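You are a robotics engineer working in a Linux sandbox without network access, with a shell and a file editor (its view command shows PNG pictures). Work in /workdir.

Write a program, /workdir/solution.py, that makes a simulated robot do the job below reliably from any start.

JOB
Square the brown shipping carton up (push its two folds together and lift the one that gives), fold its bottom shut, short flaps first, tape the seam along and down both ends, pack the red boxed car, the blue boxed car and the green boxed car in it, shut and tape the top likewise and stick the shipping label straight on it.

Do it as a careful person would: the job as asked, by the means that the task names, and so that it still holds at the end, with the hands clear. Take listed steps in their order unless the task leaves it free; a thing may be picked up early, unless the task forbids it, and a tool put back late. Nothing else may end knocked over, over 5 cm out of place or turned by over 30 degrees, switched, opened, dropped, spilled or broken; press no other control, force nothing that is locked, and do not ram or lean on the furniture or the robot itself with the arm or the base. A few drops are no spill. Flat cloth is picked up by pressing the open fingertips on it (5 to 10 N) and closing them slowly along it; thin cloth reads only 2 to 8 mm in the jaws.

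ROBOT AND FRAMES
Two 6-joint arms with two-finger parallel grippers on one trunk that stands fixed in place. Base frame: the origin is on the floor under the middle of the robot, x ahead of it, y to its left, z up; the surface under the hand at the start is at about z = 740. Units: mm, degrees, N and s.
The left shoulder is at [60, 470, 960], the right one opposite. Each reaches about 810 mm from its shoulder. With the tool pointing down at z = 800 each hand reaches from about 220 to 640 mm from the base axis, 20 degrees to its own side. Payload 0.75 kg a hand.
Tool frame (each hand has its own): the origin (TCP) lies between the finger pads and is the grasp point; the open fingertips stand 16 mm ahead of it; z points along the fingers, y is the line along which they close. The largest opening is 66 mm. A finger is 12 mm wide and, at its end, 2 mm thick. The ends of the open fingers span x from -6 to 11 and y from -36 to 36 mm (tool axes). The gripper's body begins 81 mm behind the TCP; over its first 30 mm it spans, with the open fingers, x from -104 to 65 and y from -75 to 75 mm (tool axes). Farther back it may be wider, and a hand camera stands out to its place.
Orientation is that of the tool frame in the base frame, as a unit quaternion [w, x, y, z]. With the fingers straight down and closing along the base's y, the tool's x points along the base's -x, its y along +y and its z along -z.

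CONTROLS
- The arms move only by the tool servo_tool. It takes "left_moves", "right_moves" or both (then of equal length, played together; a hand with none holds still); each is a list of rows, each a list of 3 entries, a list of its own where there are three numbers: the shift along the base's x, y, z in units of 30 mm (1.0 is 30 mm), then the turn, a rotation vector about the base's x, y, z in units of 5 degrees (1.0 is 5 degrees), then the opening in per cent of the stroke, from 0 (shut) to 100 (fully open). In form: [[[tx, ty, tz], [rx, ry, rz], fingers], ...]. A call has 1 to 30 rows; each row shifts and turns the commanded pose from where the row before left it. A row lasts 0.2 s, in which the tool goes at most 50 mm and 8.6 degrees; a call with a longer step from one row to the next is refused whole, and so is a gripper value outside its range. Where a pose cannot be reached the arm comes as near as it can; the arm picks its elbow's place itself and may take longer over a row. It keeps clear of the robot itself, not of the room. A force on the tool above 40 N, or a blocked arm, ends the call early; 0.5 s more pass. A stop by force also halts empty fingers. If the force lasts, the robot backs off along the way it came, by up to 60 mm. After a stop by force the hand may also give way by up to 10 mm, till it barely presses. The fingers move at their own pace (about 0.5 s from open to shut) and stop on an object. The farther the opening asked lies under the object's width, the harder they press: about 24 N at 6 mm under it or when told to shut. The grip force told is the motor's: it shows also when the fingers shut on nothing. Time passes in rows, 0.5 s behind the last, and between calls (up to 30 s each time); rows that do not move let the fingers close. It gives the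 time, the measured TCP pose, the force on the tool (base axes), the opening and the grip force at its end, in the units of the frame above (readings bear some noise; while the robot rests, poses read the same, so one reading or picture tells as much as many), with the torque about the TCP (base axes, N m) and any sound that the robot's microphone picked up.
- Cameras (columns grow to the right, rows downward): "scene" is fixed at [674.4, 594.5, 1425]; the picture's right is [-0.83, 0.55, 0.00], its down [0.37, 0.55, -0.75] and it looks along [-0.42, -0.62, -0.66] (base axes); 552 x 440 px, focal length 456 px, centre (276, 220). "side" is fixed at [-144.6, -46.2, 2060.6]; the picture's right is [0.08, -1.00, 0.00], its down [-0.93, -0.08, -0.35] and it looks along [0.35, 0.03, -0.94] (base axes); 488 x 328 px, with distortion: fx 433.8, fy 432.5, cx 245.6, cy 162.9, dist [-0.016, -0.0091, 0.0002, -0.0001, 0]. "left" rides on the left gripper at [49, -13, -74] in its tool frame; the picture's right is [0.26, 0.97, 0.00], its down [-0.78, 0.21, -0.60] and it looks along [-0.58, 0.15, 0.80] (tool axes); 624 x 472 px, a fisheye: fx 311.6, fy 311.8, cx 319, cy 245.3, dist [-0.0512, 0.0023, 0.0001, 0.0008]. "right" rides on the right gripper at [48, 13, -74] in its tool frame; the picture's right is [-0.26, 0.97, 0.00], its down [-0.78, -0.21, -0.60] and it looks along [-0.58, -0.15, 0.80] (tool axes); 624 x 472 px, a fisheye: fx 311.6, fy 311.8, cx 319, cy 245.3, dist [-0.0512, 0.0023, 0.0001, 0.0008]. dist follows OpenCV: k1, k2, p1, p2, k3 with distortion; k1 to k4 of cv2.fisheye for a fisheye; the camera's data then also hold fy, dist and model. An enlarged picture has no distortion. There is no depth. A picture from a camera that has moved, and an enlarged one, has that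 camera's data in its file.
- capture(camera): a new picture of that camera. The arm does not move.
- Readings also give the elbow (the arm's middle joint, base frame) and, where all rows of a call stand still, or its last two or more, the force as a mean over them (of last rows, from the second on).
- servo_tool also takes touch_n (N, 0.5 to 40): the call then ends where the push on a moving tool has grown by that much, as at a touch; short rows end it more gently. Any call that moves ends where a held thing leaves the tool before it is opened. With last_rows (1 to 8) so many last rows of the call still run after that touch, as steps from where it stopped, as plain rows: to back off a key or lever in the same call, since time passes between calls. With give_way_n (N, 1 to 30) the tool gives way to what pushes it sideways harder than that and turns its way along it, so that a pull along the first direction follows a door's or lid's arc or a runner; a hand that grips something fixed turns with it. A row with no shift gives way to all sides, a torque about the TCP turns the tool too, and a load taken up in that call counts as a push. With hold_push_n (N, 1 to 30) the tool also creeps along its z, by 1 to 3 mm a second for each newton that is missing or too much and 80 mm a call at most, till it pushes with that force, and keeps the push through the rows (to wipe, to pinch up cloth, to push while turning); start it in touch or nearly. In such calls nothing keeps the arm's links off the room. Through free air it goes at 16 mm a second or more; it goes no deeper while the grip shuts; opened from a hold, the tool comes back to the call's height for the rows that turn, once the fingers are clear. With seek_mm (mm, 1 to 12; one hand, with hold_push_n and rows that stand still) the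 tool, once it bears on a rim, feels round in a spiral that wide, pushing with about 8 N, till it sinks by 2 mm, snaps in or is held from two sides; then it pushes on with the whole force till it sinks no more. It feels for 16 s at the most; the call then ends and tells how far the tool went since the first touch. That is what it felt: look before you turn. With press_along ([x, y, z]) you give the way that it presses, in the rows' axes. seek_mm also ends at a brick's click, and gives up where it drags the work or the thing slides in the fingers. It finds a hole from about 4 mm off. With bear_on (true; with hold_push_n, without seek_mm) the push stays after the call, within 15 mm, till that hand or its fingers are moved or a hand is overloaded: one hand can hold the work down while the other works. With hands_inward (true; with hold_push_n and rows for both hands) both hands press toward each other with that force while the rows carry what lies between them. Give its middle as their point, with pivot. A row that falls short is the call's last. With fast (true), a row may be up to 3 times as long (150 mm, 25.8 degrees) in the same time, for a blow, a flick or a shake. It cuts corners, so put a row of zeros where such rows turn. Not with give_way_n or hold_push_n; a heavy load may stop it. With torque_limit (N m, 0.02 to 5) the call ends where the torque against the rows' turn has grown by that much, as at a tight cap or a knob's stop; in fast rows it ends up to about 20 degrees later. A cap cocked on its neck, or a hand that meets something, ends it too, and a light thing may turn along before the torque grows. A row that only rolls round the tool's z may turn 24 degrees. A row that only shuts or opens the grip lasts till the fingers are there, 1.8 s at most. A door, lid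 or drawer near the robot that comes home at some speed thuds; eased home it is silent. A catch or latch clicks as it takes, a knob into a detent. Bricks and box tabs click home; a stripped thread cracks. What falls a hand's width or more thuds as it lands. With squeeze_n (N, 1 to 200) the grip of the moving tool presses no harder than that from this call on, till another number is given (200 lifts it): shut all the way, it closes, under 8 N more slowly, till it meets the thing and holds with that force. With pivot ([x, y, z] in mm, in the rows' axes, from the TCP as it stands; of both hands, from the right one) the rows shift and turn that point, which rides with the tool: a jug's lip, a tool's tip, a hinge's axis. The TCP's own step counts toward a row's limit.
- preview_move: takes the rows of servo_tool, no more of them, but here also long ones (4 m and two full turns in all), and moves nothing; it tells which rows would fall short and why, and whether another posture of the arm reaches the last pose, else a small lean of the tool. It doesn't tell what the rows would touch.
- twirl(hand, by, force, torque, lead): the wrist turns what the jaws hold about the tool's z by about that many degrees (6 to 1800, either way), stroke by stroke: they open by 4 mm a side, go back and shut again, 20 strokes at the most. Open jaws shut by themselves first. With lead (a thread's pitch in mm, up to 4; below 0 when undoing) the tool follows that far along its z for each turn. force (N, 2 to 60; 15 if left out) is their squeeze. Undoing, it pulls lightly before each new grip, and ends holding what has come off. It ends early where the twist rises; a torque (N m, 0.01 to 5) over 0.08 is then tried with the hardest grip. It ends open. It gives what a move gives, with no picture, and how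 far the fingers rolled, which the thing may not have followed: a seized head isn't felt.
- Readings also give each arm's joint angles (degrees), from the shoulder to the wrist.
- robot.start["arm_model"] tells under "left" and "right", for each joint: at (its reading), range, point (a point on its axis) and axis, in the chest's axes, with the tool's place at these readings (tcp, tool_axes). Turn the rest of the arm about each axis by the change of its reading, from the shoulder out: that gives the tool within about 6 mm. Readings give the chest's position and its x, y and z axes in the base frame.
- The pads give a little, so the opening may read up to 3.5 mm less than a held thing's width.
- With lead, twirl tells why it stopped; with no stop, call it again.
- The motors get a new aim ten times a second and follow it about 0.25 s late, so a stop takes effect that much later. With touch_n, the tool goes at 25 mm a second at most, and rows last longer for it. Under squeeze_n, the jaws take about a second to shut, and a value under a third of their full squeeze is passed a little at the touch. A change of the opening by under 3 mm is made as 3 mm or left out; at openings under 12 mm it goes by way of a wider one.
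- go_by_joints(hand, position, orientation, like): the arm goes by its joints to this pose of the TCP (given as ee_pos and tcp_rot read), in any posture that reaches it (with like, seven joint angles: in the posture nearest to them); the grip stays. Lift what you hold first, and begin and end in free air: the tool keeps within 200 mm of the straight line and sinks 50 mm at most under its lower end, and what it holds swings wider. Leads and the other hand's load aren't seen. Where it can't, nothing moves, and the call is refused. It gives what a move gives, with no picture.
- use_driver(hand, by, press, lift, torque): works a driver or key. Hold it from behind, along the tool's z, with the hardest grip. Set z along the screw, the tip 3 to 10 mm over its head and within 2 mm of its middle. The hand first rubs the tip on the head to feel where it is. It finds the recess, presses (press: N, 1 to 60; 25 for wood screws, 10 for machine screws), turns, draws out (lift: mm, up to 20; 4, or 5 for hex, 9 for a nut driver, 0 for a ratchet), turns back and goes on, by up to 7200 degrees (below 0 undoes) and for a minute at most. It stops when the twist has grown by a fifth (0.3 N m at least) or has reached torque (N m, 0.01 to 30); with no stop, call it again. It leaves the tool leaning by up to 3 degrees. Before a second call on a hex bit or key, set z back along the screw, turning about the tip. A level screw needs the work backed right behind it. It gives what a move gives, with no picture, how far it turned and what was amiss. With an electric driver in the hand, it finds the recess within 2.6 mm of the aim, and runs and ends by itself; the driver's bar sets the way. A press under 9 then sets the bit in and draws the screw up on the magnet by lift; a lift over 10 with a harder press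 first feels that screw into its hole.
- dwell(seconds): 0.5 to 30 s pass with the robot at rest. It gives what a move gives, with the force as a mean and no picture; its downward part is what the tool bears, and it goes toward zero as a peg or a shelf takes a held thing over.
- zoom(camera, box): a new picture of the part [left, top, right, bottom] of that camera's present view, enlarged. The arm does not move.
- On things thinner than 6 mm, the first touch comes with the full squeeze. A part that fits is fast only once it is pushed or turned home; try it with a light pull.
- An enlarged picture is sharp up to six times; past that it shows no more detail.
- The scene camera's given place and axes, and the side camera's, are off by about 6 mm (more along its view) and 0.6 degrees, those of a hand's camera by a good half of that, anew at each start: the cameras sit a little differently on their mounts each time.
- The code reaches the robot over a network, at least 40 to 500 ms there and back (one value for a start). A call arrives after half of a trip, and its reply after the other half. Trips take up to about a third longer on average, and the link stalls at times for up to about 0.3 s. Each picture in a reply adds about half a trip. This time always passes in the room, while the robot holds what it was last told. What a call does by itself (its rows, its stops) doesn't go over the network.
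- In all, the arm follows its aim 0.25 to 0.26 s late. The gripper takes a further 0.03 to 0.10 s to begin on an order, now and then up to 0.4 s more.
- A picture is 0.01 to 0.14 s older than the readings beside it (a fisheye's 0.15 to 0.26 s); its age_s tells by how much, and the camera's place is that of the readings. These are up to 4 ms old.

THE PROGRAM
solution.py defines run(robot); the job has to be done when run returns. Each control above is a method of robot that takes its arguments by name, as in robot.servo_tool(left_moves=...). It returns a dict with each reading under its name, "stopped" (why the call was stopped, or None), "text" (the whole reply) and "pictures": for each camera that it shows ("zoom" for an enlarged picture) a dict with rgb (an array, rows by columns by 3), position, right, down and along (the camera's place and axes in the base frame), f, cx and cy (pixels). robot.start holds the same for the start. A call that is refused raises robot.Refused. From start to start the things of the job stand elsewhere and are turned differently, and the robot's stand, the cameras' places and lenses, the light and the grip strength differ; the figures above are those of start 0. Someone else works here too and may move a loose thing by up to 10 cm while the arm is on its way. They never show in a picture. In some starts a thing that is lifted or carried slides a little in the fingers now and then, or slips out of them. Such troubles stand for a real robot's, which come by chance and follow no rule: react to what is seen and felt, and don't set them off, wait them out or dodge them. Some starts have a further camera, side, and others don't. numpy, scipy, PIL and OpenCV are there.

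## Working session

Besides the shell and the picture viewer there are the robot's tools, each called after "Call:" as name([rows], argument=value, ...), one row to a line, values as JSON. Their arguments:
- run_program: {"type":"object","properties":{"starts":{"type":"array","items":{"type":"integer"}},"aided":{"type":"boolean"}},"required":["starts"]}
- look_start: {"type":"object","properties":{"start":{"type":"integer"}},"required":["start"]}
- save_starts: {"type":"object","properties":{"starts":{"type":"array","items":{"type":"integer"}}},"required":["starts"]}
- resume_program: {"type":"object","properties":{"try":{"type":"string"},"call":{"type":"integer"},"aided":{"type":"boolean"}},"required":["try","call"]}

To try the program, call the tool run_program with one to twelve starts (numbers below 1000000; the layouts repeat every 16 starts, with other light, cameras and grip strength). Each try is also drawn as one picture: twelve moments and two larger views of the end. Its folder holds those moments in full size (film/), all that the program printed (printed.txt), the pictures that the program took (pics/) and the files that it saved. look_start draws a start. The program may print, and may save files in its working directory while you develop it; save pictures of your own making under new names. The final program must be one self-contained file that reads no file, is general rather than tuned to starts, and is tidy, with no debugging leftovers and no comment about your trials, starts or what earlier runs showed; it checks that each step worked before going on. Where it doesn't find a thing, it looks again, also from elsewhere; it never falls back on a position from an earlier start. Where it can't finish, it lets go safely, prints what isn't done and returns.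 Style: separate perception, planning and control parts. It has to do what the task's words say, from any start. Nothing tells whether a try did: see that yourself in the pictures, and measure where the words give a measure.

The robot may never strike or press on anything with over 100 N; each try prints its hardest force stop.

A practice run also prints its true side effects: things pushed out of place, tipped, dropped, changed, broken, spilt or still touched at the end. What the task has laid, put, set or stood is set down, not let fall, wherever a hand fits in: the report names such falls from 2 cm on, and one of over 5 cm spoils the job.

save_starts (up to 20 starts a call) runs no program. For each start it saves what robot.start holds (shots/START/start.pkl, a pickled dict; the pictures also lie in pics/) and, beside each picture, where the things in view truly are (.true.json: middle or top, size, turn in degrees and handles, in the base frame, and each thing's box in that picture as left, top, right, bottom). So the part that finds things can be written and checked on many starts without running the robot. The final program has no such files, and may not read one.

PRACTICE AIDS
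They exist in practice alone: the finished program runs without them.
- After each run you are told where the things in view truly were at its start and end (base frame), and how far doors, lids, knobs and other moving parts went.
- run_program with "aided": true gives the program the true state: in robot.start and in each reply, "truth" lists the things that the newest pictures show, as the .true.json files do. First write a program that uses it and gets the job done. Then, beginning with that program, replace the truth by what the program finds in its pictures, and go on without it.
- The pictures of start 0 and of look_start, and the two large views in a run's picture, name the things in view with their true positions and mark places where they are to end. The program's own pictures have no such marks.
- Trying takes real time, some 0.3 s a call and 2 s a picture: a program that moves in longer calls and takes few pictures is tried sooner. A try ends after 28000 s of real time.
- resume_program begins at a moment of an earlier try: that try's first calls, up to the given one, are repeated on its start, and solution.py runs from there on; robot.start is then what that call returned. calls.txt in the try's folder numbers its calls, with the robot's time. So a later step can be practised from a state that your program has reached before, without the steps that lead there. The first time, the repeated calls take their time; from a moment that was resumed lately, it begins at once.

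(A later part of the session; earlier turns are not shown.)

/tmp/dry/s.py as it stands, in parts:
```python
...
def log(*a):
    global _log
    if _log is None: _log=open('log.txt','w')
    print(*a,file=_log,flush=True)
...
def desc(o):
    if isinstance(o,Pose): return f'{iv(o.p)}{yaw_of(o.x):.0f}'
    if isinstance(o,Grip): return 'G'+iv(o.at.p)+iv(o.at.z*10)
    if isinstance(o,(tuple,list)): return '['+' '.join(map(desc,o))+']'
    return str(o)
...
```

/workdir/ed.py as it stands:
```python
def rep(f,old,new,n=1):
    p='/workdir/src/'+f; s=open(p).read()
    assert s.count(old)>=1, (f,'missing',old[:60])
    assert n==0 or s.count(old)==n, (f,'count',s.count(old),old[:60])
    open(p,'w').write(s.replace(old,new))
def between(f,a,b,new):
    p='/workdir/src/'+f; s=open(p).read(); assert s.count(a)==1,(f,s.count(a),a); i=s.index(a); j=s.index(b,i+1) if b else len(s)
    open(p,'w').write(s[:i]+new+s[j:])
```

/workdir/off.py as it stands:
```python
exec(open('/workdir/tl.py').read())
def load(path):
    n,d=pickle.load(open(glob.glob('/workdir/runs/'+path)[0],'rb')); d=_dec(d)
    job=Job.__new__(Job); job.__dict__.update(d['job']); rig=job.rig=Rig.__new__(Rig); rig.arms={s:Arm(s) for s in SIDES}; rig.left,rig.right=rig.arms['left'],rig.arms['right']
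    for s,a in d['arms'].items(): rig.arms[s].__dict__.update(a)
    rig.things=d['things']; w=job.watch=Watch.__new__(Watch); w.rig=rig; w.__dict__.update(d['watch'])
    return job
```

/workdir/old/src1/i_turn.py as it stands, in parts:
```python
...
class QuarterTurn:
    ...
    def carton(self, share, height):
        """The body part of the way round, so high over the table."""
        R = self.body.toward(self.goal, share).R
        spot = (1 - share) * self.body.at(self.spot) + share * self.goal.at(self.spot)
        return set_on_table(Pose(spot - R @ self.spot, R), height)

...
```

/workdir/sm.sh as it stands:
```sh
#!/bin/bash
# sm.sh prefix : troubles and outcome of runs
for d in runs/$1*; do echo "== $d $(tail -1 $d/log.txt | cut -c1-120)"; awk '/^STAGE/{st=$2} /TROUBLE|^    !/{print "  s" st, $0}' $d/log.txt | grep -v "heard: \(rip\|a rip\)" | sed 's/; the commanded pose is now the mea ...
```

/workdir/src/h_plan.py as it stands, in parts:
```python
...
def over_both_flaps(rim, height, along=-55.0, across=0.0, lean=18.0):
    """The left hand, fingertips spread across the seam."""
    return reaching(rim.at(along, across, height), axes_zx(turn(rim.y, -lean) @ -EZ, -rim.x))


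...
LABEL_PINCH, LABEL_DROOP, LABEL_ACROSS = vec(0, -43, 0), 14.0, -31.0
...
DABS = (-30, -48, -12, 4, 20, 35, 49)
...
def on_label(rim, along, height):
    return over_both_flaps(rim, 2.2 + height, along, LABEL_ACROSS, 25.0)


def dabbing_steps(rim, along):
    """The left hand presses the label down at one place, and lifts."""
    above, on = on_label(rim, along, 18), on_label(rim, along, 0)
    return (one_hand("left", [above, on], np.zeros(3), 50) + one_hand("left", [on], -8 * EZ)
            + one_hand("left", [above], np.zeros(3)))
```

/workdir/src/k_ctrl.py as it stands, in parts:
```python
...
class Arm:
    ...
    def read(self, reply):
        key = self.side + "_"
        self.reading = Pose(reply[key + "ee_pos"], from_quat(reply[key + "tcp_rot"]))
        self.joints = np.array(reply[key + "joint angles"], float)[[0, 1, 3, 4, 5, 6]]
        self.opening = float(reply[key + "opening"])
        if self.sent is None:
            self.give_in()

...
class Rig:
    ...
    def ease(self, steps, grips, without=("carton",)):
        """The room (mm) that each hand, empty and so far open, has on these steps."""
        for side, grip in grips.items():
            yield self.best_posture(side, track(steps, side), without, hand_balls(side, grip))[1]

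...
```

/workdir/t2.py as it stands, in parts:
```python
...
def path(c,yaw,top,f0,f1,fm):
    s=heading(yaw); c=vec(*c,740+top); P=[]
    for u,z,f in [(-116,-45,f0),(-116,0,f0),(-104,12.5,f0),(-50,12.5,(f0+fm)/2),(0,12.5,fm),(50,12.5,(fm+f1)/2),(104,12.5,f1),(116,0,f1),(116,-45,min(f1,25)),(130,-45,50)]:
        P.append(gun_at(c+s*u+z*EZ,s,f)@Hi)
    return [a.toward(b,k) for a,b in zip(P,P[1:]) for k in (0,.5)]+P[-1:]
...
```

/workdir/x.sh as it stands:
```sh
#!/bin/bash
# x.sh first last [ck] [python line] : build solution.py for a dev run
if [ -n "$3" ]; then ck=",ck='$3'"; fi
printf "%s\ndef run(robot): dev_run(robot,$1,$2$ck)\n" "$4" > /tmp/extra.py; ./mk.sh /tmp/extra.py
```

Call:
resume_program(try="runs/137_start103", call=705, aided=true)

```text
start 103: the program ran to its end; ended at 1715 s after 66 calls; force stops 0; side effects: none; picture: runs/138_start103/film.png
truly, at the start (base frame, mm): red boxed car middle [245.0, 134.0, 761.0], turned -101.0 degrees; brown shipping carton inside top [451.0, 59.0, 816.0], turned -98.0 degrees; blue boxed car middle [378.0, 247.0, 761.0], turned -83.0 degrees; green boxed car middle [567.0, 296.0, 761.0], turned 70.0 degrees; shipping label middle [592.0, -358.0, 815.0], turned -96.0 degrees; brown shipping carton left bottom flap middle [416.0, 92.0, 748.0], turned to 0.0 degrees (shut 90.0, open 0.0); brown shipping carton front bottom flap middle [408.0, 65.0, 742.0], turned to 0.0 degrees (shut 90.0, open 0.0); brown shipping carton back bottom flap middle [387.0, -78.0, 751.0], turned to 0.0 degrees (shut 90.0, open 0.0); brown shipping carton right bottom flap middle [387.0, -106.0, 744.0], turned to -0.0 degrees (shut 90.0, open 0.0); brown shipping carton left wall middle [501.0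, 80.0, 748.0], turned to 2.0 degrees (shut 90.0, open 0.0); brown shipping carton back wall middle [476.0, -91.0, 751.0], turned to 178.0 degrees (shut 90.0, open 0.0); brown shipping carton right wall middle [472.0, -119.0, 744.0], turned to 2.0 degrees (shut 90.0, open 0.0); brown shipping carton left top flap middle [587.0, 67.0, 748.0], turned to 0.0 degrees (shut 90.0, open 0.0); brown shipping carton front top flap middle [587.0, 39.0, 742.0], turned to 0.0 degrees (shut 90.0, open 0.0); brown shipping carton back top flap middle [566.0, -104.0, 751.0], turned to 0.0 degrees (shut 90.0, open 0.0)
truly, at the end (base frame, mm): brown shipping carton middle [329.0, -120.0, 795.0], turned 148.0 degrees; red boxed car middle [310.0, -19.0, 769.0], turned 54.0 degrees; brown shipping carton inside top [368.0, -57.0, 748.0], turned 148.0 degrees; blue boxed car middle [427.0, -90.0, 769.0], turned 64.0 degrees; green boxed car middle [370.0, -54.0, 765.0], turned -123.0 degrees; shipping label middle [355.0, -83.0, 850.0], turned 59.0 degrees; red tape gun middle [319.0, -399.0, 769.0], turned -77.0 degrees; guide pillar middle [305.0, -645.0, 775.0], turned -90.0 degrees; cavity insert middle [385.0, -650.0, 753.0], turned 86.0 degrees; guide pillar middle [305.0, -705.0, 775.0], turned -90.0 degrees; brown shipping carton front top flap middle [349.0, -88.0, 848.0], turned to 90.2 degrees (shut 90.0, open 0.0); cavity insert middle [460.0, -650.0, 753.0], turned -87.0 degrees; brown shipping carton left top flap middle [423.0, -91.0, 844.0], turned to 89.8 degrees (shut 90.0, open 0.0); label feeder middle [618.0, -361.0, 777.0], turned -96.0 degrees; cavity insert middle [385.0, -725.0, 753.0], turned -90.0 degrees; spot lamp middle [485.0, 689.0, 747.0], turned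 -84.0 degrees
truly, parts that move: brown shipping carton left bottom flap turns from 90 (shut) to 0 (open) degrees: 0 at the start, -11.7 to 134.5 on the way, 89.7 at the end; brown shipping carton front bottom flap turns from 90 (shut) to 0 (open) degrees: 0 at the start, 0 to 90.3 on the way, 90 at the end; brown shipping carton back bottom flap turns from 90 (shut) to 0 (open) degrees: 0 at the start, -1.1 to 90.3 on the way, 90 at the end; brown shipping carton right bottom flap turns from 90 (shut) to 0 (open) degrees: -0 at the start, -12 to 134.6 on the way, 89.7 at the end; brown shipping carton left wall turns from 90 (shut) to 0 (open) degrees: 2 at the start, 2 to 135 on the way, 89.9 at the end; brown shipping carton back wall turns from 90 (shut) to 0 (open) degrees: 178 at the start, 45 to 178 on the way, 90.1 at the end; brown shipping carton right wall turns from 90 (shut) to 0 (open) degrees: 2 at the start, 2 to 135 on the way, 89.9 at the end; brown shipping carton left top flap turns from 90 (shut) to 0 (open) degrees: 0 at the start, 0 to 134.6 on the way, 89.8 at the end
```

```bash
cd /workdir && tail -16 runs/138_start103/log.txt | cut -c1-300; grep -h "chose place_shut" runs/1[23]*/log.txt | awk '{print $NF}' | sort -n | uniq -c | tr '\n' ';'
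```

```text
   do take_label 2922 #718 (-1,1,1)
  fit in_hand paper 0723l (354,-76,923)61 d [ 0.4 -2.  -5.6  1.9] a0.85 err(-3,-3,-1) 1 tilt32
  fit carton_stayed card 0723l (374,-54,848)-31 d [ 0.5 -2.4 -1.4] a0.78 
   do stick_label 2895 #725 (-1,0,1) (0,-1,0)
   do stick_label 2897 #728 (0,-1,0) (-1,0,0) (0,-1,-1)
   do stick_label 2901 #735 (-1,-1,-3) (-1,-1,-4) (0,-1,-2)
   grip right 14 12.8 0.1N
   do stick_label 2903 #738 (1,-1,-1) (0,-1,0)
    ! 764 servo_tool  ['left hand out of reach, approached as far as the arm can: row 2 (row 2: the arm is stretched; short by 9.0 mm and 1.0 degrees)']
   do stick_label 2905 #764 (-2,0,-1) (2,1,-1) (2,2,-3) (3,2,-1) (2,3,-1) (1,2,-3) (0,3,-4) (0,3,-1) (0,3,0) (1,4,-4) (0,4,-4) (0,4,-1) (0,5,-1) (1,5,-4) (1,4,-2) (0,4,-2) (0,5,-4) (1,6,-3) (0,6,-2) (1,5,-2) (0,6,-8) (1,5,-5) (1,6,-2) (2,4,-2) (0,7,-12)
backing [ 64.2  66.4  14.  -13.3  77.3  35.7] [ 64.   61.3  26.3 -13.8  71.4  37. ]
    ! 765 servo_tool  ['left hand out of reach, approached as far as the arm can: row 1 (row 1: the arm is stretched; short by 7.0 mm and 1.0 degrees)']
backed [ 64.3  50.   41.1 -14.2  67.4  38.6] [ 64.4  49.7  41.  -14.2  67.4  38.5]
  fit label_lies paper 0768l (360,-78,851)60 d [ 2.4  0.  -0.4] a0.63 err(0,-2,1) 0 tilt0
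STAGE 14 putting the gun back call 770 clock 1713.6 cpu 5
END call 771 clock 1714.9 cpu 5
      4 3;      4 4;      2 5;      3 6;      4 7;      3 8;      1 9;      3 11;      1 12;      3 13;      2 14;      3 15;      1 16;      3 17;      2 18;      2 19;      4 20;
```

```bash
cd /workdir && python3 - <<'E'
import glob,re
for f in sorted(glob.glob('runs/12[68]*/log.txt')+glob.glob('runs/13[27]*/log.txt')):
    s=open(f).read()
    if 'STAGE 13' not in s: continue
    s=s[s.index('STAGE 13'):]
    ch=re.findall(r'chose place_shut_carton (.*)',s); rt=re.findall(r'rated place_shut_carton \S+ (.*)',s)
    d=[l for l in s.split('\n') if 'do stick_label' in l and l.count('(')>20]
    m=max(max(abs(int(x)) for x in t.split(',')) for t in re.findall(r'\(([-0-9,]+)\)',d[0])) if d else None
    print(f[5:17],ch,rt,m)
E
```

```text
126_start86/ ['(330,60,848)-55 20', '(328,58,848)-54 20'] [] 4
126_start87/ ['(369,-48,848)-29 11'] [] 4
126_start89/ ['(359,-29,848)-30 7'] [] 5
126_start91/ ['(373,-51,848)-29 8'] [] 19
126_start97/ ['(370,-50,848)-30 8'] [] 5
128_start100 ['(375,-48,848)-31 3'] ['20 10 3'] 10
128_start101 ['(372,-48,848)-28 9'] [] 5
128_start110 ['(372,-39,848)-27 15'] [] 6
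128_start112 ['(360,-43,848)-35 4'] ['15 22 4'] 4
128_start98/ ['(360,60,848)-55 13', '(357,61,848)-56 20'] [] 3
128_start99/ ['(373,-52,848)-28 4'] ['4 12'] 8
132_start104 ['(373,-30,848)-29 3'] ['20 24 3'] 4
132_start106 ['(373,-50,848)-28 6'] [] 10
132_start108 ['(350,-50,848)-30 16'] [] 4
132_start109 ['(330,60,848)-40 12', '(326,56,848)-40 13'] [] 3
132_start111 ['(374,-50,848)-28 5'] [] 9
137_start102 ['(330,60,848)-55 17', '(327,59,848)-54 20'] [] 3
137_start103 ['(374,-52,848)-30 6'] [] 14
137_start105 ['(358,-29,848)-29 7'] [] 4
137_start107 ['(372,-51,848)-29 8'] [] 6
137_start113 ['(368,-47,848)-30 13'] [] 6
137_start114 ['(360,60,848)-55 14', '(356,58,848)-56 17'] [] 4
137_start115 ['(330,20,848)-40 18', '(325,17,848)-39 18'] [] 3
137_start116 ['(374,-49,848)-29 4'] ['20 7 4'] 3
```

```bash
cd /workdir && cat > t16.py <<'E'
exec(open('/workdir/off.py').read())
for run in ('137_start103','126_start91','128_start100','137_start102','137_start114','132_start104'):
    job=load(run+'/stage14.pkl' if run!='137_start103' else run+'/stage13.pkl'); rig=job.rig; rim=job.watch.carton.rim; out=[]
    for base,k in ((25,0),(31,1/8),(32,1/6),(35,1/6)):
        def on_label(rim, along, height): return over_both_flaps(rim, 2.2 + height, along, LABEL_ACROSS, base+k*along)
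        out.append('%.0f'%next(rig.ease(dabbing_steps(rim, DABS[1]) + dabbing_steps(rim, DABS[-1]), {"left": 44})))
    print(run,desc(rim),out)
E
python3 t16.py
```

```text
137_start103 (374,-52,848)-30 ['6', '30', '30', '30']
126_start91 (373,-51,848)-29 ['7', '29', '29', '29']
128_start100 (375,-48,848)-31 ['9', '29', '29', '29']
137_start102 (327,59,848)-54 ['29', '28', '19', '11']
137_start114 (356,58,848)-56 ['29', '23', '13', '-inf']
132_start104 (373,-30,848)-29 ['23', '29', '29', '29']
```

```bash
cd /workdir && cat > /tmp/e.py <<'E'
import sys; sys.path.insert(0,'/workdir')
from ed import *
rep('h_plan.py','''    return over_both_flaps(rim, 2.2 + height, along, LABEL_ACROSS, 25.0)''','''    """The left hand over the label; the farther it reaches, the more it leans."""
    return over_both_flaps(rim, 2.2 + height, along, LABEL_ACROSS, 30 + along / 8)''')
E
python3 /tmp/e.py; ./x.sh 0 99 ""
```

```text
(no output)
```

Call:
run_program(starts=[117,118,119,120,121,122,123,124], aided=true)

```text
start 117: the program ran to its end; ended at 1567 s after 727 calls; force stops 0; side effects: none; picture: runs/139_start117/film.png
truly, at the start (base frame, mm): brown shipping carton middle [408.0, -8.0, 742.0], turned -106.0 degrees; red boxed car middle [303.0, 210.0, 761.0], turned 111.0 degrees; brown shipping carton inside top [363.0, 5.0, 816.0], turned -106.0 degrees; blue boxed car middle [410.0, 213.0, 761.0], turned -78.0 degrees; green boxed car middle [550.0, 184.0, 761.0], turned -19.0 degrees; shipping label middle [558.0, -328.0, 815.0], turned -95.0 degrees; brown shipping carton back bottom flap middle [281.0, -122.0, 751.0], turned to 0.0 degrees (shut 90.0, open 0.0); brown shipping carton back wall middle [368.0, -147.0, 751.0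], turned to 178.0 degrees (shut 90.0, open 0.0); brown shipping carton left bottom flap middle [333.0, 42.0, 748.0], turned to 0.0 degrees (shut 90.0, open 0.0); brown shipping carton right bottom flap middle [277.0, -150.0, 744.0], turned to -0.0 degrees (shut 90.0, open 0.0); brown shipping carton right wall middle [360.0, -174.0, 744.0], turned to 2.0 degrees (shut 90.0, open 0.0); brown shipping carton left wall middle [416.0, 18.0, 748.0], turned to 2.0 degrees (shut 90.0, open 0.0); brown shipping carton front bottom flap middle [322.0, 17.0, 742.0], turned to 0.0 degrees (shut 90.0, open 0.0); brown shipping carton back top flap middle [454.0, -173.0, 751.0], turned to 0.0 degrees (shut 90.0, open 0.0); brown shipping carton right top flap middle [443.0, -198.0, 744.0], turned to -0.0 degrees (shut 90.0, open 0.0); brown shipping carton left top flap middle [499.0, -6.0, 748.0], turned to 0.0 degrees (shut 90.0, open 0.0)
truly, at the end (base frame, mm): brown shipping carton middle [335.0, -113.0, 795.0], turned 151.0 degrees; red boxed car middle [312.0, -15.0, 769.0], turned -122.0 degrees; brown shipping carton inside top [371.0, -49.0, 748.0], turned 151.0 degrees; blue boxed car middle [432.0, -75.0, 769.0], turned 65.0 degrees; green boxed car middle [370.0, -47.0, 765.0], turned 60.0 degrees; shipping label middle [355.0, -74.0, 850.0], turned 63.0 degrees; red tape gun middle [393.0, -447.0, 769.0], turned -80.0 degrees; guide pillar middle [355.0, -695.0, 775.0], turned -90.0 degrees; brown shipping carton front top flap middle [353.0, -81.0, 848.0], turned to 90.2 degrees (shut 90.0, open 0.0); label feeder middle [585.0, -330.0, 777.0], turned -95.0 degrees; brown shipping carton left top flap middle [428.0, -80.0, 844.0], turned to 89.9 degrees (shut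 90.0, open 0.0); cavity insert middle [435.0, -700.0, 753.0], turned 86.0 degrees; guide pillar middle [355.0, -755.0, 775.0], turned -90.0 degrees; spot lamp middle [535.0, 639.0, 747.0], turned -84.0 degrees; brown shipping carton left wall middle [460.0, -98.0, 795.0], turned to 90.0 degrees (shut 90.0, open 0.0); cavity insert middle [510.0, -700.0, 753.0], turned -87.0 degrees
truly, parts that move: brown shipping carton back bottom flap turns from 90 (shut) to 0 (open) degrees: 0 at the start, -1.3 to 90.3 on the way, 90 at the end; brown shipping carton back wall turns from 90 (shut) to 0 (open) degrees: 178 at the start, 45 to 178 on the way, 90 at the end; brown shipping carton left bottom flap turns from 90 (shut) to 0 (open) degrees: 0 at the start, -11.1 to 133.8 on the way, 89.7 at the end; brown shipping carton right bottom flap turns from 90 (shut) to 0 (open) degrees: -0 at the start, -11.6 to 135.1 on the way, 89.7 at the end; brown shipping carton right wall turns from 90 (shut) to 0 (open) degrees: 2 at the start, 2 to 135 on the way, 90 at the end; brown shipping carton left wall turns from 90 (shut) to 0 (open) degrees: 2 at the start, 2 to 135 on the way, 90 at the end; brown shipping carton front bottom flap turns from 90 (shut) to 0 (open) degrees: 0 at the start, 0 to 90.3 on the way, 90 at the end; brown shipping carton back top flap turns from 90 (shut) to 0 (open) degrees: 0 at the start, -43.4 to 90.4 on the way, 90.2 at the end

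start 118: the program ran to its end; ended at 1563 s after 773 calls; force stops 0; side effects: none; picture: runs/139_start118/film.png
truly, at the start (base frame, mm): brown shipping carton middle [340.0, 126.0, 742.0], turned -71.0 degrees; red boxed car middle [327.0, 379.0, 761.0], turned 77.0 degrees; brown shipping carton inside top [296.0, 111.0, 816.0], turned -71.0 degrees; blue boxed car middle [433.0, 349.0, 761.0], turned -83.0 degrees; green boxed car middle [528.0, 276.0, 761.0], turned 80.0 degrees; shipping label middle [568.0, -198.0, 815.0], turned -95.0 degrees; brown shipping carton back bottom flap middle [302.0, -40.0, 751.0], turned to 0.0 degrees (shut 90.0, open 0.0); brown shipping carton back wall middle [387.0, -11.0, 751.0], turned to 178.0 degrees (shut 90.0, open 0.0); brown shipping carton front bottom flap middle [255.0, 97.0, 742.0], turned to 0.0 degrees (shut 90.0, open 0.0); brown shipping carton left bottom flap middle [250.0, 124.0, 749.0], turned to 0.0 degrees (shut 90.0, open 0.0); brown shipping carton left wall middle [331.0, 152.0, 749.0], turned to 2.0 degrees (shut 90.0, open 0.0); brown shipping carton back top flap middle [472.0, 18.0, 751.0], turned to 0.0 degrees (shut 90.0, open 0.0); brown shipping carton front top flap middle [425.0, 156.0, 742.0], turned to 0.0 degrees (shut 90.0, open 0.0); brown shipping carton left top flap middle [413.0, 180.0, 749.0], turned to 0.0 degrees (shut 90.0, open 0.0); red tape gun middle [385.0, -263.0, 769.0], turned -76.0 degrees
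truly, at the end (base frame, mm): brown shipping carton middle [288.0, 15.0, 795.0], turned 124.0 degrees; red boxed car middle [308.0, 112.0, 769.0], turned -150.0 degrees; brown shipping carton inside top [350.0, 56.0, 748.0], turned 124.0 degrees; blue boxed car middle [392.0, 3.0, 769.0], turned 38.0 degrees; green boxed car middle [352.0, 58.0, 765.0], turned -146.0 degrees; shipping label middle [323.0, 38.0, 850.0], turned 33.0 degrees; guide pillar middle [355.0, -545.0, 775.0], turned -90.0 degrees; guide pillar middle [355.0, -605.0, 775.0], turned -90.0 degrees; red tape gun middle [383.0, -262.0, 769.0], turned -67.0 degrees; cavity insert middle [435.0, -550.0, 753.0], turned 86.0 degrees; brown shipping carton right top flap middle [313.0, 110.0, 844.0], turned to 89.9 degrees (shut 90.0, open 0.0); cavity insert middle [435.0, -625.0, 753.0], turned -90.0 degrees; brown shipping carton right wall middle [293.0, 141.0, 795.0], turned to 89.9 degrees (shut 90.0, open 0.0); cavity insert middle [510.0, -550.0, 753.0], turned -87.0 degrees; clamp bar middle [330.0, -705.0, 746.0], turned -3.0 degrees; brown shipping carton back top flap middle [381.0, 77.0, 848.0], turned to 90.2 degrees (shut 90.0, open 0.0)
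truly, parts that move: brown shipping carton back bottom flap turns from 90 (shut) to 0 (open) degrees: 0 at the start, -2.1 to 90.3 on the way, 90 at the end; brown shipping carton back wall turns from 90 (shut) to 0 (open) degrees: 178 at the start, 45 to 178 on the way, 90.1 at the end; brown shipping carton front bottom flap turns from 90 (shut) to 0 (open) degrees: 0 at the start, 0 to 90.3 on the way, 90 at the end; brown shipping carton left bottom flap turns from 90 (shut) to 0 (open) degrees: 0 at the start, -10.5 to 134.3 on the way, 89.7 at the end; brown shipping carton left wall turns from 90 (shut) to 0 (open) degrees: 2 at the start, 2 to 135 on the way, 89.9 at the end; brown shipping carton back top flap turns from 90 (shut) to 0 (open) degrees: 0 at the start, -46.6 to 90.4 on the way, 90.2 at the end; brown shipping carton front top flap turns from 90 (shut) to 0 (open) degrees: 0 at the start, -43.7 to 90.3 on the way, 90.2 at the end; brown shipping carton left top flap turns from 90 (shut) to 0 (open) degrees: 0 at the start, -0.1 to 134.4 on the way, 89.9 at the end

start 119: the program ran to its end; ended at 1731 s after 748 calls; force stops 0; side effects: none; picture: runs/139_start119/film.png
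truly, at the start (base frame, mm): brown shipping carton middle [497.0, 52.0, 742.0], turned -98.0 degrees; red boxed car middle [245.0, 134.0, 761.0], turned -101.0 degrees; brown shipping carton inside top [451.0, 59.0, 816.0], turned -98.0 degrees; blue boxed car middle [378.0, 246.0, 761.0], turned -83.0 degrees; green boxed car middle [567.0, 296.0, 761.0], turned 70.0 degrees; shipping label middle [592.0, -358.0, 815.0], turned -96.0 degrees; brown shipping carton back bottom flap middle [387.0, -78.0, 751.0], turned to 0.0 degrees (shut 90.0, open 0.0); brown shipping carton back wall middle [476.0, -91.0, 751.0], turned to 178.0 degrees (shut 90.0, open 0.0); brown shipping carton left bottom flap middle [416.0, 92.0, 748.0], turned to 0.0 degrees (shut 90.0, open 0.0); brown shipping carton front bottom flap middle [408.0, 65.0, 742.0], turned to 0.0 degrees (shut 90.0, open 0.0); brown shipping carton back top flap middle [566.0, -104.0, 751.0], turned to 0.0 degrees (shut 90.0, open 0.0); brown shipping carton left wall middle [501.0, 79.0, 748.0], turned to 2.0 degrees (shut 90.0, open 0.0); brown shipping carton left top flap middle [587.0, 67.0, 748.0], turned to 0.0 degrees (shut 90.0, open 0.0); red tape gun middle [315.0, -392.0, 769.0], turned -68.0 degrees; label feeder middle [618.0, -361.0, 777.0], turned -96.0 degrees; carton leaflet middle [736.0, -24.0, 873.0], turned -88.0 degrees
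truly, at the end (base frame, mm): brown shipping carton middle [329.0, -112.0, 795.0], turned 148.0 degrees; red boxed car middle [311.0, -11.0, 769.0], turned 54.0 degrees; brown shipping carton inside top [369.0, -50.0, 748.0], turned 148.0 degrees; blue boxed car middle [427.0, -84.0, 769.0], turned 59.0 degrees; green boxed car middle [370.0, -47.0, 765.0], turned -123.0 degrees; shipping label middle [352.0, -75.0, 850.0], turned 59.0 degrees; red tape gun middle [319.0, -401.0, 769.0], turned -77.0 degrees; guide pillar middle [305.0, -645.0, 775.0], turned -90.0 degrees; cavity insert middle [385.0, -650.0, 753.0], turned 86.0 degrees; guide pillar middle [305.0, -705.0, 775.0], turned -90.0 degrees; cavity insert middle [460.0, -650.0, 753.0], turned -87.0 degrees; brown shipping carton front top flap middle [349.0, -81.0, 848.0], turned to 90.2 degrees (shut 90.0, open 0.0); brown shipping carton left top flap middle [424.0, -85.0, 844.0], turned to 89.9 degrees (shut 90.0, open 0.0); label feeder middle [618.0, -361.0, 777.0], turned -96.0 degrees; cavity insert middle [385.0, -725.0, 753.0], turned -90.0 degrees; spot lamp middle [485.0, 689.0, 747.0], turned -84.0 degrees
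truly, parts that move: brown shipping carton back bottom flap turns from 90 (shut) to 0 (open) degrees: 0 at the start, -1.2 to 90.3 on the way, 90 at the end; brown shipping carton back wall turns from 90 (shut) to 0 (open) degrees: 178 at the start, 45 to 178 on the way, 90 at the end; brown shipping carton left bottom flap turns from 90 (shut) to 0 (open) degrees: 0 at the start, -9.3 to 134.7 on the way, 89.7 at the end; brown shipping carton front bottom flap turns from 90 (shut) to 0 (open) degrees: 0 at the start, 0 to 90.3 on the way, 90 at the end; brown shipping carton back top flap turns from 90 (shut) to 0 (open) degrees: 0 at the start, -44.8 to 90.3 on the way, 90.1 at the end; brown shipping carton left wall turns from 90 (shut) to 0 (open) degrees: 2 at the start, 2 to 135 on the way, 90 at the end; brown shipping carton left top flap turns from 90 (shut) to 0 (open) degrees: 0 at the start, 0 to 133.8 on the way, 89.9 at the end; brown shipping carton front top flap turns from 90 (shut) to 0 (open) degrees: 0 at the start, -43.7 to 90.3 on the way, 90.2 at the end

start 120: the program ran to its end; ended at 1514 s after 747 calls; force stops 0; side effects: none; picture: runs/139_start120/film.png
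truly, at the start (base frame, mm): brown shipping carton middle [378.0, 77.0, 742.0], turned -94.0 degrees; red boxed car middle [311.0, 351.0, 761.0], turned -67.0 degrees; brown shipping carton inside top [331.0, 80.0, 816.0], turned -94.0 degrees; blue boxed car middle [420.0, 283.0, 761.0], turned 87.0 degrees; green boxed car middle [566.0, 316.0, 761.0], turned 82.0 degrees; shipping label middle [557.0, -245.0, 815.0], turned -60.0 degrees; brown shipping carton back wall middle [369.0, -67.0, 751.0], turned to 178.0 degrees (shut 90.0, open 0.0); brown shipping carton back bottom flap middle [279.0, -62.0, 751.0], turned to 0.0 degrees (shut 90.0, open 0.0); brown shipping carton back top flap middle [459.0, -73.0, 751.0], turned to 0.0 degrees (shut 90.0, open 0.0); brown shipping carton left wall middle [380.0, 105.0, 748.0], turned to 2.0 degrees (shut 90.0, open 0.0); brown shipping carton front bottom flap middle [288.0, 83.0, 742.0], turned to 0.0 degrees (shut 90.0, open 0.0); brown shipping carton left bottom flap middle [294.0, 110.0, 748.0], turned to 0.0 degrees (shut 90.0, open 0.0); brown shipping carton front top flap middle [468.0, 71.0, 742.0], turned to 0.0 degrees (shut 90.0, open 0.0); brown shipping carton left top flap middle [466.0, 99.0, 748.0], turned to 0.0 degrees (shut 90.0, open 0.0); label feeder middle [580.0, -232.0, 777.0], turned -60.0 degrees; red tape gun middle [354.0, -334.0, 769.0], turned -70.0 degrees
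truly, at the end (base frame, mm): brown shipping carton middle [335.0, -88.0, 795.0], turned 151.0 degrees; red boxed car middle [429.0, -56.0, 769.0], turned -123.0 degrees; brown shipping carton inside top [371.0, -23.0, 748.0], turned 151.0 degrees; blue boxed car middle [310.0, 10.0, 769.0], turned 64.0 degrees; green boxed car middle [370.0, -23.0, 765.0], turned 62.0 degrees; shipping label middle [356.0, -50.0, 850.0], turned 62.0 degrees; red tape gun middle [355.0, -334.0, 769.0], turned -70.0 degrees; guide pillar middle [355.0, -595.0, 775.0], turned -90.0 degrees; guide pillar middle [355.0, -655.0, 775.0], turned -90.0 degrees; cavity insert middle [435.0, -600.0, 753.0], turned 86.0 degrees; cavity insert middle [510.0, -600.0, 753.0], turned -87.0 degrees; cavity insert middle [435.0, -675.0, 753.0], turned -90.0 degrees; brown shipping carton front top flap middle [353.0, -56.0, 848.0], turned to 90.2 degrees (shut 90.0, open 0.0); cavity insert middle [510.0, -675.0, 753.0], turned 94.0 degrees; label feeder middle [580.0, -232.0, 777.0], turned -60.0 degrees; clamp bar middle [330.0, -755.0, 746.0], turned -3.0 degrees
truly, parts that move: brown shipping carton back wall turns from 90 (shut) to 0 (open) degrees: 178 at the start, 45 to 178 on the way, 90 at the end; brown shipping carton back bottom flap turns from 90 (shut) to 0 (open) degrees: 0 at the start, -1.6 to 90.4 on the way, 90 at the end; brown shipping carton back top flap turns from 90 (shut) to 0 (open) degrees: 0 at the start, -45.6 to 90.3 on the way, 90.1 at the end; brown shipping carton left wall turns from 90 (shut) to 0 (open) degrees: 2 at the start, 2 to 135 on the way, 90 at the end; brown shipping carton front bottom flap turns from 90 (shut) to 0 (open) degrees: 0 at the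 start, 0 to 90.3 on the way, 90 at the end; brown shipping carton left bottom flap turns from 90 (shut) to 0 (open) degrees: 0 at the start, -12.2 to 134.9 on the way, 89.7 at the end; brown shipping carton front top flap turns from 90 (shut) to 0 (open) degrees: 0 at the start, -43.9 to 90.3 on the way, 90.2 at the end; brown shipping carton left top flap turns from 90 (shut) to 0 (open) degrees: 0 at the start, 0 to 134.1 on the way, 89.8 at the end

start 121: the program ran to its end; ended at 1637 s after 788 calls; force stops 0; side effects: none; picture: runs/139_start121/film.png
truly, at the start (base frame, mm): brown shipping carton middle [379.0, 103.0, 742.0], turned -64.0 degrees; red boxed car middle [347.0, 313.0, 761.0], turned -91.0 degrees; brown shipping carton inside top [337.0, 82.0, 816.0], turned -64.0 degrees; blue boxed car middle [464.0, 335.0, 761.0], turned 89.0 degrees; green boxed car middle [599.0, 337.0, 761.0], turned -129.0 degrees; shipping label middle [571.0, -284.0, 815.0], turned -86.0 degrees; brown shipping carton back bottom flap middle [362.0, -67.0, 751.0], turned to 0.0 degrees (shut 90.0, open 0.0); brown shipping carton back wall middle [443.0, -27.0, 751.0], turned to 178.0 degrees (shut 90.0, open 0.0); brown shipping carton front bottom flap middle [298.0, 63.0, 742.0], turned to 0.0 degrees (shut 90.0, open 0.0); brown shipping carton left bottom flap middle [289.0, 90.0, 749.0], turned to 0.0 degrees (shut 90.0, open 0.0); brown shipping carton left wall middle [367.0, 128.0, 749.0], turned to 2.0 degrees (shut 90.0, open 0.0); brown shipping carton back top flap middle [524.0, 13.0, 751.0], turned to 0.0 degrees (shut 90.0, open 0.0); brown shipping carton front top flap middle [460.0, 143.0, 742.0], turned to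 0.0 degrees (shut 90.0, open 0.0); brown shipping carton left top flap middle [444.0, 166.0, 749.0], turned to 0.0 degrees (shut 90.0, open 0.0); red tape gun middle [403.0, -301.0, 769.0], turned -81.0 degrees; label feeder middle [597.0, -282.0, 777.0], turned -86.0 degrees
truly, at the end (base frame, mm): brown shipping carton middle [328.0, -119.0, 795.0], turned 147.0 degrees; red boxed car middle [310.0, -17.0, 769.0], turned 59.0 degrees; brown shipping carton inside top [369.0, -57.0, 748.0], turned 147.0 degrees; blue boxed car middle [427.0, -86.0, 769.0], turned -116.0 degrees; green boxed car middle [371.0, -49.0, 765.0], turned -122.0 degrees; shipping label middle [352.0, -85.0, 850.0], turned 59.0 degrees; guide pillar middle [355.0, -545.0, 775.0], turned -90.0 degrees; red tape gun middle [384.0, -319.0, 769.0], turned -63.0 degrees; guide pillar middle [355.0, -605.0, 775.0], turned -90.0 degrees; cavity insert middle [435.0, -550.0, 753.0], turned 86.0 degrees; cavity insert middle [435.0, -625.0, 753.0], turned -90.0 degrees; cavity insert middle [510.0, -550.0, 753.0], turned -87.0 degrees; brown shipping carton front top flap middle [348.0, -88.0, 848.0], turned to 90.2 degrees (shut 90.0, open 0.0); clamp bar middle [330.0, -705.0, 746.0], turned -3.0 degrees; brown shipping carton left top flap middle [423.0, -92.0, 844.0], turned to 89.9 degrees (shut 90.0, open 0.0); cavity insert middle [510.0, -625.0, 753.0], turned 94.0 degrees
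truly, parts that move: brown shipping carton back bottom flap turns from 90 (shut) to 0 (open) degrees: 0 at the start, -1.8 to 90.3 on the way, 90 at the end; brown shipping carton back wall turns from 90 (shut) to 0 (open) degrees: 178 at the start, 45 to 178 on the way, 90.2 at the end; brown shipping carton front bottom flap turns from 90 (shut) to 0 (open) degrees: 0 at the start, 0 to 90.3 on the way, 90 at the end; brown shipping carton left bottom flap turns from 90 (shut) to 0 (open) degrees: 0 at the start, -10.5 to 136.3 on the way, 89.7 at the end; brown shipping carton left wall turns from 90 (shut) to 0 (open) degrees: 2 at the start, 2 to 135 on the way, 89.8 at the end; brown shipping carton back top flap turns from 90 (shut) to 0 (open) degrees: 0 at the start, -48.5 to 90.3 on the way, 90 at the end; brown shipping carton front top flap turns from 90 (shut) to 0 (open) degrees: 0 at the start, -44.5 to 90.3 on the way, 90.2 at the end; brown shipping carton left top flap turns from 90 (shut) to 0 (open) degrees: 0 at the start, 0 to 133.6 on the way, 89.9 at the end

start 122: the program ran to its end; ended at 1697 s after 809 calls; force stops 0; side effects: none; picture: runs/139_start122/film.png
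truly, at the start (base frame, mm): brown shipping carton middle [382.0, 57.0, 742.0], turned -90.0 degrees; red boxed car middle [361.0, 307.0, 761.0], turned 109.0 degrees; brown shipping carton inside top [335.0, 57.0, 816.0], turned -90.0 degrees; blue boxed car middle [472.0, 301.0, 761.0], turned -92.0 degrees; green boxed car middle [662.0, 250.0, 761.0], turned -142.0 degrees; shipping label middle [531.0, -282.0, 815.0], turned -99.0 degrees; brown shipping carton back bottom flap middle [291.0, -87.0, 751.0], turned to 0.0 degrees (shut 90.0, open 0.0); brown shipping carton right bottom flap middle [295.0, -115.0, 744.0], turned to -0.0 degrees (shut 90.0, open 0.0); brown shipping carton back wall middle [381.0, -88.0, 751.0], turned to 178.0 degrees (shut 90.0, open 0.0); brown shipping carton right wall middle [381.0, -116.0, 744.0], turned to 2.0 degrees (shut 90.0, open 0.0); brown shipping carton front bottom flap middle [292.0, 57.0, 742.0], turned to 0.0 degrees (shut 90.0, open 0.0); brown shipping carton left bottom flap middle [296.0, 85.0, 748.0], turned to 0.0 degrees (shut 90.0, open 0.0); brown shipping carton back top flap middle [471.0, -88.0, 751.0], turned to 0.0 degrees (shut 90.0, open 0.0); brown shipping carton left wall middle [382.0, 85.0, 748.0], turned to 2.0 degrees (shut 90.0, open 0.0); brown shipping carton right top flap middle [467.0, -116.0, 744.0], turned to -0.0 degrees (shut 90.0, open 0.0); brown shipping carton left top flap middle [468.0, 84.0, 748.0], turned to 0.0 degrees (shut 90.0, open 0.0)
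truly, at the end (base frame, mm): brown shipping carton middle [341.0, -119.0, 795.0], turned 150.0 degrees; red boxed car middle [321.0, -19.0, 769.0], turned -125.0 degrees; brown shipping carton inside top [378.0, -55.0, 748.0], turned 150.0 degrees; blue boxed car middle [436.0, -85.0, 769.0], turned 60.0 degrees; green boxed car middle [380.0, -51.0, 765.0], turned -120.0 degrees; shipping label middle [362.0, -86.0, 850.0], turned 62.0 degrees; red tape gun middle [358.0, -369.0, 769.0], turned -69.0 degrees; guide pillar middle [355.0, -645.0, 775.0], turned -90.0 degrees; guide pillar middle [355.0, -705.0, 775.0], turned -90.0 degrees; cavity insert middle [435.0, -650.0, 753.0], turned 86.0 degrees; label feeder middle [557.0, -286.0, 777.0], turned -99.0 degrees; brown shipping carton front top flap middle [360.0, -88.0, 848.0], turned to 90.1 degrees (shut 90.0, open 0.0); cavity insert middle [510.0, -650.0, 753.0], turned -87.0 degrees; brown shipping carton left top flap middle [434.0, -88.0, 844.0], turned to 89.8 degrees (shut 90.0, open 0.0); cavity insert middle [435.0, -725.0, 753.0], turned -90.0 degrees; brown shipping carton left wall middle [466.0, -106.0, 795.0], turned to 89.9 degrees (shut 90.0, open 0.0)
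truly, parts that move: brown shipping carton back bottom flap turns from 90 (shut) to 0 (open) degrees: 0 at the start, -2.3 to 90.3 on the way, 90 at the end; brown shipping carton right bottom flap turns from 90 (shut) to 0 (open) degrees: -0 at the start, -10.2 to 134.6 on the way, 89.7 at the end; brown shipping carton back wall turns from 90 (shut) to 0 (open) degrees: 178 at the start, 45 to 178 on the way, 90.1 at the end; brown shipping carton right wall turns from 90 (shut) to 0 (open) degrees: 2 at the start, 2 to 135 on the way, 89.9 at the end; brown shipping carton front bottom flap turns from 90 (shut) to 0 (open) degrees: 0 at the start, 0 to 90.3 on the way, 90 at the end; brown shipping carton left bottom flap turns from 90 (shut) to 0 (open) degrees: 0 at the start, -12.2 to 134.5 on the way, 89.7 at the end; brown shipping carton back top flap turns from 90 (shut) to 0 (open) degrees: 0 at the start, -47.6 to 90.3 on the way, 90.1 at the end; brown shipping carton left wall turns from 90 (shut) to 0 (open) degrees: 2 at the start, 2 to 135 on the way, 89.9 at the end

start 123: the program ran to its end; ended at 1761 s after 815 calls; force stops 0; side effects: none; picture: runs/139_start123/film.png
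truly, at the start (base frame, mm): brown shipping carton middle [458.0, 53.0, 742.0], turned -96.0 degrees; red boxed car middle [325.0, 276.0, 761.0], turned -79.0 degrees; brown shipping carton inside top [411.0, 57.0, 816.0], turned -96.0 degrees; blue boxed car middle [458.0, 332.0, 761.0], turned 110.0 degrees; green boxed car middle [686.0, 193.0, 761.0], turned -168.0 degrees; shipping label middle [596.0, -418.0, 815.0], turned -126.0 degrees; brown shipping carton left bottom flap middle [375.0, 89.0, 748.0], turned to 0.0 degrees (shut 90.0, open 0.0); brown shipping carton left wall middle [461.0, 80.0, 748.0], turned to 2.0 degrees (shut 90.0, open 0.0); brown shipping carton front bottom flap middle [368.0, 62.0, 742.0], turned to 0.0 degrees (shut 90.0, open 0.0); brown shipping carton back bottom flap middle [354.0, -83.0, 751.0], turned to 0.0 degrees (shut 90.0, open 0.0); brown shipping carton back wall middle [444.0, -91.0, 751.0], turned to 178.0 degrees (shut 90.0, open 0.0); brown shipping carton right wall middle [441.0, -119.0, 744.0], turned to 2.0 degrees (shut 90.0, open 0.0); brown shipping carton left top flap middle [547.0, 72.0, 748.0], turned to 0.0 degrees (shut 90.0, open 0.0); brown shipping carton front top flap middle [548.0, 44.0, 742.0], turned to 0.0 degrees (shut 90.0, open 0.0); brown shipping carton back top flap middle [533.0, -100.0, 751.0], turned to 0.0 degrees (shut 90.0, open 0.0); red tape gun middle [369.0, -391.0, 769.0], turned -76.0 degrees
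truly, at the end (base frame, mm): brown shipping carton middle [328.0, -113.0, 795.0], turned 149.0 degrees; red boxed car middle [423.0, -86.0, 769.0], turned -126.0 degrees; brown shipping carton inside top [366.0, -50.0, 748.0], turned 149.0 degrees; blue boxed car middle [306.0, -18.0, 769.0], turned 61.0 degrees; green boxed car middle [366.0, -49.0, 765.0], turned 59.0 degrees; shipping label middle [353.0, -75.0, 850.0], turned 60.0 degrees; red tape gun middle [370.0, -395.0, 769.0], turned -75.0 degrees; guide pillar middle [355.0, -645.0, 775.0], turned -90.0 degrees; guide pillar middle [355.0, -705.0, 775.0], turned -90.0 degrees; cavity insert middle [435.0, -650.0, 753.0], turned 86.0 degrees; brown shipping carton front top flap middle [347.0, -82.0, 848.0], turned to 90.2 degrees (shut 90.0, open 0.0); label feeder middle [617.0, -433.0, 777.0], turned -126.0 degrees; brown shipping carton left top flap middle [422.0, -83.0, 844.0], turned to 89.8 degrees (shut 90.0, open 0.0); cavity insert middle [510.0, -650.0, 753.0], turned -87.0 degrees; brown shipping carton left wall middle [454.0, -102.0, 795.0], turned to 89.9 degrees (shut 90.0, open 0.0); cavity insert middle [435.0, -725.0, 753.0], turned -90.0 degrees
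truly, parts that move: brown shipping carton left bottom flap turns from 90 (shut) to 0 (open) degrees: 0 at the start, -11.7 to 134.1 on the way, 89.7 at the end; brown shipping carton left wall turns from 90 (shut) to 0 (open) degrees: 2 at the start, 2 to 135 on the way, 89.9 at the end; brown shipping carton front bottom flap turns from 90 (shut) to 0 (open) degrees: 0 at the start, 0 to 90.3 on the way, 90 at the end; brown shipping carton back bottom flap turns from 90 (shut) to 0 (open) degrees: 0 at the start, -1.7 to 90.3 on the way, 90 at the end; brown shipping carton back wall turns from 90 (shut) to 0 (open) degrees: 178 at the start, 45 to 178 on the way, 90.1 at the end; brown shipping carton right wall turns from 90 (shut) to 0 (open) degrees: 2 at the start, 2 to 135 on the way, 89.9 at the end; brown shipping carton left top flap turns from 90 (shut) to 0 (open) degrees: 0 at the start, 0 to 134.6 on the way, 89.8 at the end; brown shipping carton front top flap turns from 90 (shut) to 0 (open) degrees: 0 at the start, -43.9 to 90.3 on the way, 90.2 at the end

start 124: the program ran to its end; ended at 1512 s after 717 calls; force stops 0; side effects: none; picture: runs/139_start124/film.png
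truly, at the start (base frame, mm): brown shipping carton middle [374.0, -5.0, 742.0], turned -97.0 degrees; red boxed car middle [241.0, 247.0, 761.0], turned -84.0 degrees; brown shipping carton inside top [327.0, 0.0, 816.0], turned -97.0 degrees; blue boxed car middle [469.0, 177.0, 761.0], turned 89.0 degrees; green boxed car middle [442.0, 316.0, 761.0], turned 145.0 degrees; shipping label middle [527.0, -355.0, 815.0], turned -97.0 degrees; brown shipping carton back wall middle [357.0, -149.0, 751.0], turned to 178.0 degrees (shut 90.0, open 0.0); brown shipping carton back bottom flap middle [268.0, -139.0, 751.0], turned to 0.0 degrees (shut 90.0, open 0.0); brown shipping carton back top flap middle [447.0, -159.0, 751.0], turned to 0.0 degrees (shut 90.0, open 0.0); brown shipping carton front bottom flap middle [284.0, 5.0, 742.0], turned to 0.0 degrees (shut 90.0, open 0.0); brown shipping carton left wall middle [377.0, 22.0, 748.0], turned to 2.0 degrees (shut 90.0, open 0.0); brown shipping carton left bottom flap middle [292.0, 32.0, 748.0], turned to 0.0 degrees (shut 90.0, open 0.0); brown shipping carton front top flap middle [463.0, -15.0, 742.0], turned to 0.0 degrees (shut 90.0, open 0.0); brown shipping carton left top flap middle [463.0, 12.0, 748.0], turned to 0.0 degrees (shut 90.0, open 0.0); red tape gun middle [308.0, -381.0, 769.0], turned -66.0 degrees; carton leaflet middle [668.0, 9.0, 873.0], turned -92.0 degrees
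truly, at the end (base frame, mm): brown shipping carton middle [308.0, -112.0, 795.0], turned 148.0 degrees; red boxed car middle [401.0, -83.0, 769.0], turned 56.0 degrees; brown shipping carton inside top [347.0, -50.0, 748.0], turned 148.0 degrees; blue boxed car middle [290.0, -13.0, 769.0], turned 56.0 degrees; green boxed car middle [348.0, -49.0, 765.0], turned 59.0 degrees; shipping label middle [331.0, -71.0, 850.0], turned 59.0 degrees; red tape gun middle [338.0, -386.0, 769.0], turned -65.0 degrees; guide pillar middle [305.0, -645.0, 775.0], turned -90.0 degrees; cavity insert middle [385.0, -650.0, 753.0], turned 86.0 degrees; label feeder middle [554.0, -358.0, 777.0], turned -97.0 degrees; guide pillar middle [305.0, -705.0, 775.0], turned -90.0 degrees; brown shipping carton front top flap middle [327.0, -81.0, 848.0], turned to 90.1 degrees (shut 90.0, open 0.0); cavity insert middle [460.0, -650.0, 753.0], turned -87.0 degrees; brown shipping carton left top flap middle [402.0, -84.0, 844.0], turned to 89.8 degrees (shut 90.0, open 0.0); cavity insert middle [385.0, -725.0, 753.0], turned -90.0 degrees; brown shipping carton left wall middle [434.0, -104.0, 795.0], turned to 90.0 degrees (shut 90.0, open 0.0)
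truly, parts that move: brown shipping carton back wall turns from 90 (shut) to 0 (open) degrees: 178 at the start, 45 to 178 on the way, 90 at the end; brown shipping carton back bottom flap turns from 90 (shut) to 0 (open) degrees: 0 at the start, -1.7 to 90.3 on the way, 90 at the end; brown shipping carton back top flap turns from 90 (shut) to 0 (open) degrees: 0 at the start, -45.7 to 90.4 on the way, 90.1 at the end; brown shipping carton front bottom flap turns from 90 (shut) to 0 (open) degrees: 0 at the start, 0 to 90.3 on the way, 90 at the end; brown shipping carton left wall turns from 90 (shut) to 0 (open) degrees: 2 at the start, 2 to 135 on the way, 90 at the end; brown shipping carton left bottom flap turns from 90 (shut) to 0 (open) degrees: 0 at the start, -11.2 to 134.6 on the way, 89.7 at the end; brown shipping carton front top flap turns from 90 (shut) to 0 (open) degrees: 0 at the start, -42.9 to 90.3 on the way, 90.1 at the end; brown shipping carton left top flap turns from 90 (shut) to 0 (open) degrees: 0 at the start, 0 to 134.2 on the way, 89.8 at the end
```

```bash
cd /workdir; ./sm.sh 139 170 60; for d in runs/139*; do grep -A40 "STAGE 13" $d/log.txt | grep "chose place_shut\|label_lies" | cut -c1-100| tr '\n' ' '; echo; done
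```

```text
== runs/139_start117 END call 727 clock 1566.8 cpu 131
  s5     ! 306 servo_tool  ['heard: snap']
  s12     ! 646 servo_tool  ['heard: snap']
== runs/139_start118 END call 773 clock 1562.6 cpu 143
  s5     ! 296 servo_tool  ['heard: snap']
  s12     ! 646 servo_tool  ['heard: snap']
== runs/139_start119 END call 748 clock 1731.0 cpu 114
  s5     ! 311 servo_tool  ['heard: snap']
  s12     ! 662 servo_tool  ['heard: snap, rip']
  s12     ! 665 servo_tool  ['heard: snap']
== runs/139_start120 END call 747 clock 1513.9 cpu 157
  s5     ! 316 servo_tool  ['heard: snap']
  s12     ! 651 servo_tool  ['heard: snap']
== runs/139_start121 END call 788 clock 1636.8 cpu 139
  s2     ! 158 servo_tool  ["left hand out of reach, approached as far as the arm can: row 1 (row 1: the arm can't take that pose from this posture; short by 0.0 mm and 3
  s5     ! 324 servo_tool  ['heard: snap']
  s12     ! 684 servo_tool  ['heard: snap']
== runs/139_start122 END call 809 clock 1696.9 cpu 133
  s2   TROUBLE 122 its folds do not give @  run:3140 square_up:2340 push_folds:2435
  s5     ! 347 servo_tool  ['heard: snap']
  s12     ! 721 servo_tool  ['heard: snap']
== runs/139_start123 END call 815 clock 1760.6 cpu 138
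  s5     ! 297 servo_tool  ['heard: snap']
  s9   TROUBLE 450 the green car is out of reach @ pack:2724 pack_car:2824 bring_car:2808 take_car:2736 reach_for:2256 needed:2150
  s9   TROUBLE 479 the green car is out of reach @ pack:2724 pack_car:2825 take_car:2736 reach_for:2256 needed:2150
  s9   TROUBLE 506 the green car is out of reach @ pack:2724 pack_car:2825 take_car:2736 reach_for:2256 needed:2150
  s12     ! 729 servo_tool  ['heard: snap']
== runs/139_start124 END call 717 clock 1511.8 cpu 121
  s5     ! 294 servo_tool  ['heard: snap']
  s12     ! 631 servo_tool  ['heard: snap']
  chose place_shut_carton (376,-47,848)-28 18   fit label_lies paper 0724l (359,-73,851)63 d [-2.   1.7  1.4] a0.89 err(-1,-1,1) 0 tilt0 
  chose place_shut_carton (360,60,848)-55 16   chose place_shut_carton (357,56,848)-56 20   fit label_lies paper 0754l (334,38,851)33 d [ 2.  -0.6 -1.3] a0.91 err(0,0,1) -0 tilt0 
  chose place_shut_carton (374,-45,848)-31 20   fit label_lies paper 0745l (357,-69,851)59 d [-1.1  2.1 -0. ] a0.82 err(1,-2,1) 0 tilt0 
  chose place_shut_carton (376,-28,848)-30 3   fit label_lies paper 0728l (362,-54,851)61 d [1.1 1.6 0.9] a0.88 err(0,0,1) -1 tilt0 
  chose place_shut_carton (371,-52,848)-31 6   fit label_lies paper 0769l (357,-79,851)59 d [ 1.6 -0.5 -0.1] a0.89 err(1,0,1) -1 tilt0 
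  chose place_shut_carton (371,-54,848)-28 6   fit label_lies paper 0806l (356,-81,851)61 d [-0.7 -0.  -0.3] a0.89 err(2,0,1) -0 tilt0 
  chose place_shut_carton (374,-49,848)-29 20   fit label_lies paper 0812l (360,-73,851)61 d [1.3 3.3 0. ] a0.83 err(-1,0,1) 0 tilt0 
  chose place_shut_carton (346,-51,848)-32 19   fit label_lies paper 0714l (329,-73,851)58 d [-1.2  4.1 -0.1] a0.89 err(0,-1,1) -0 tilt0 
```

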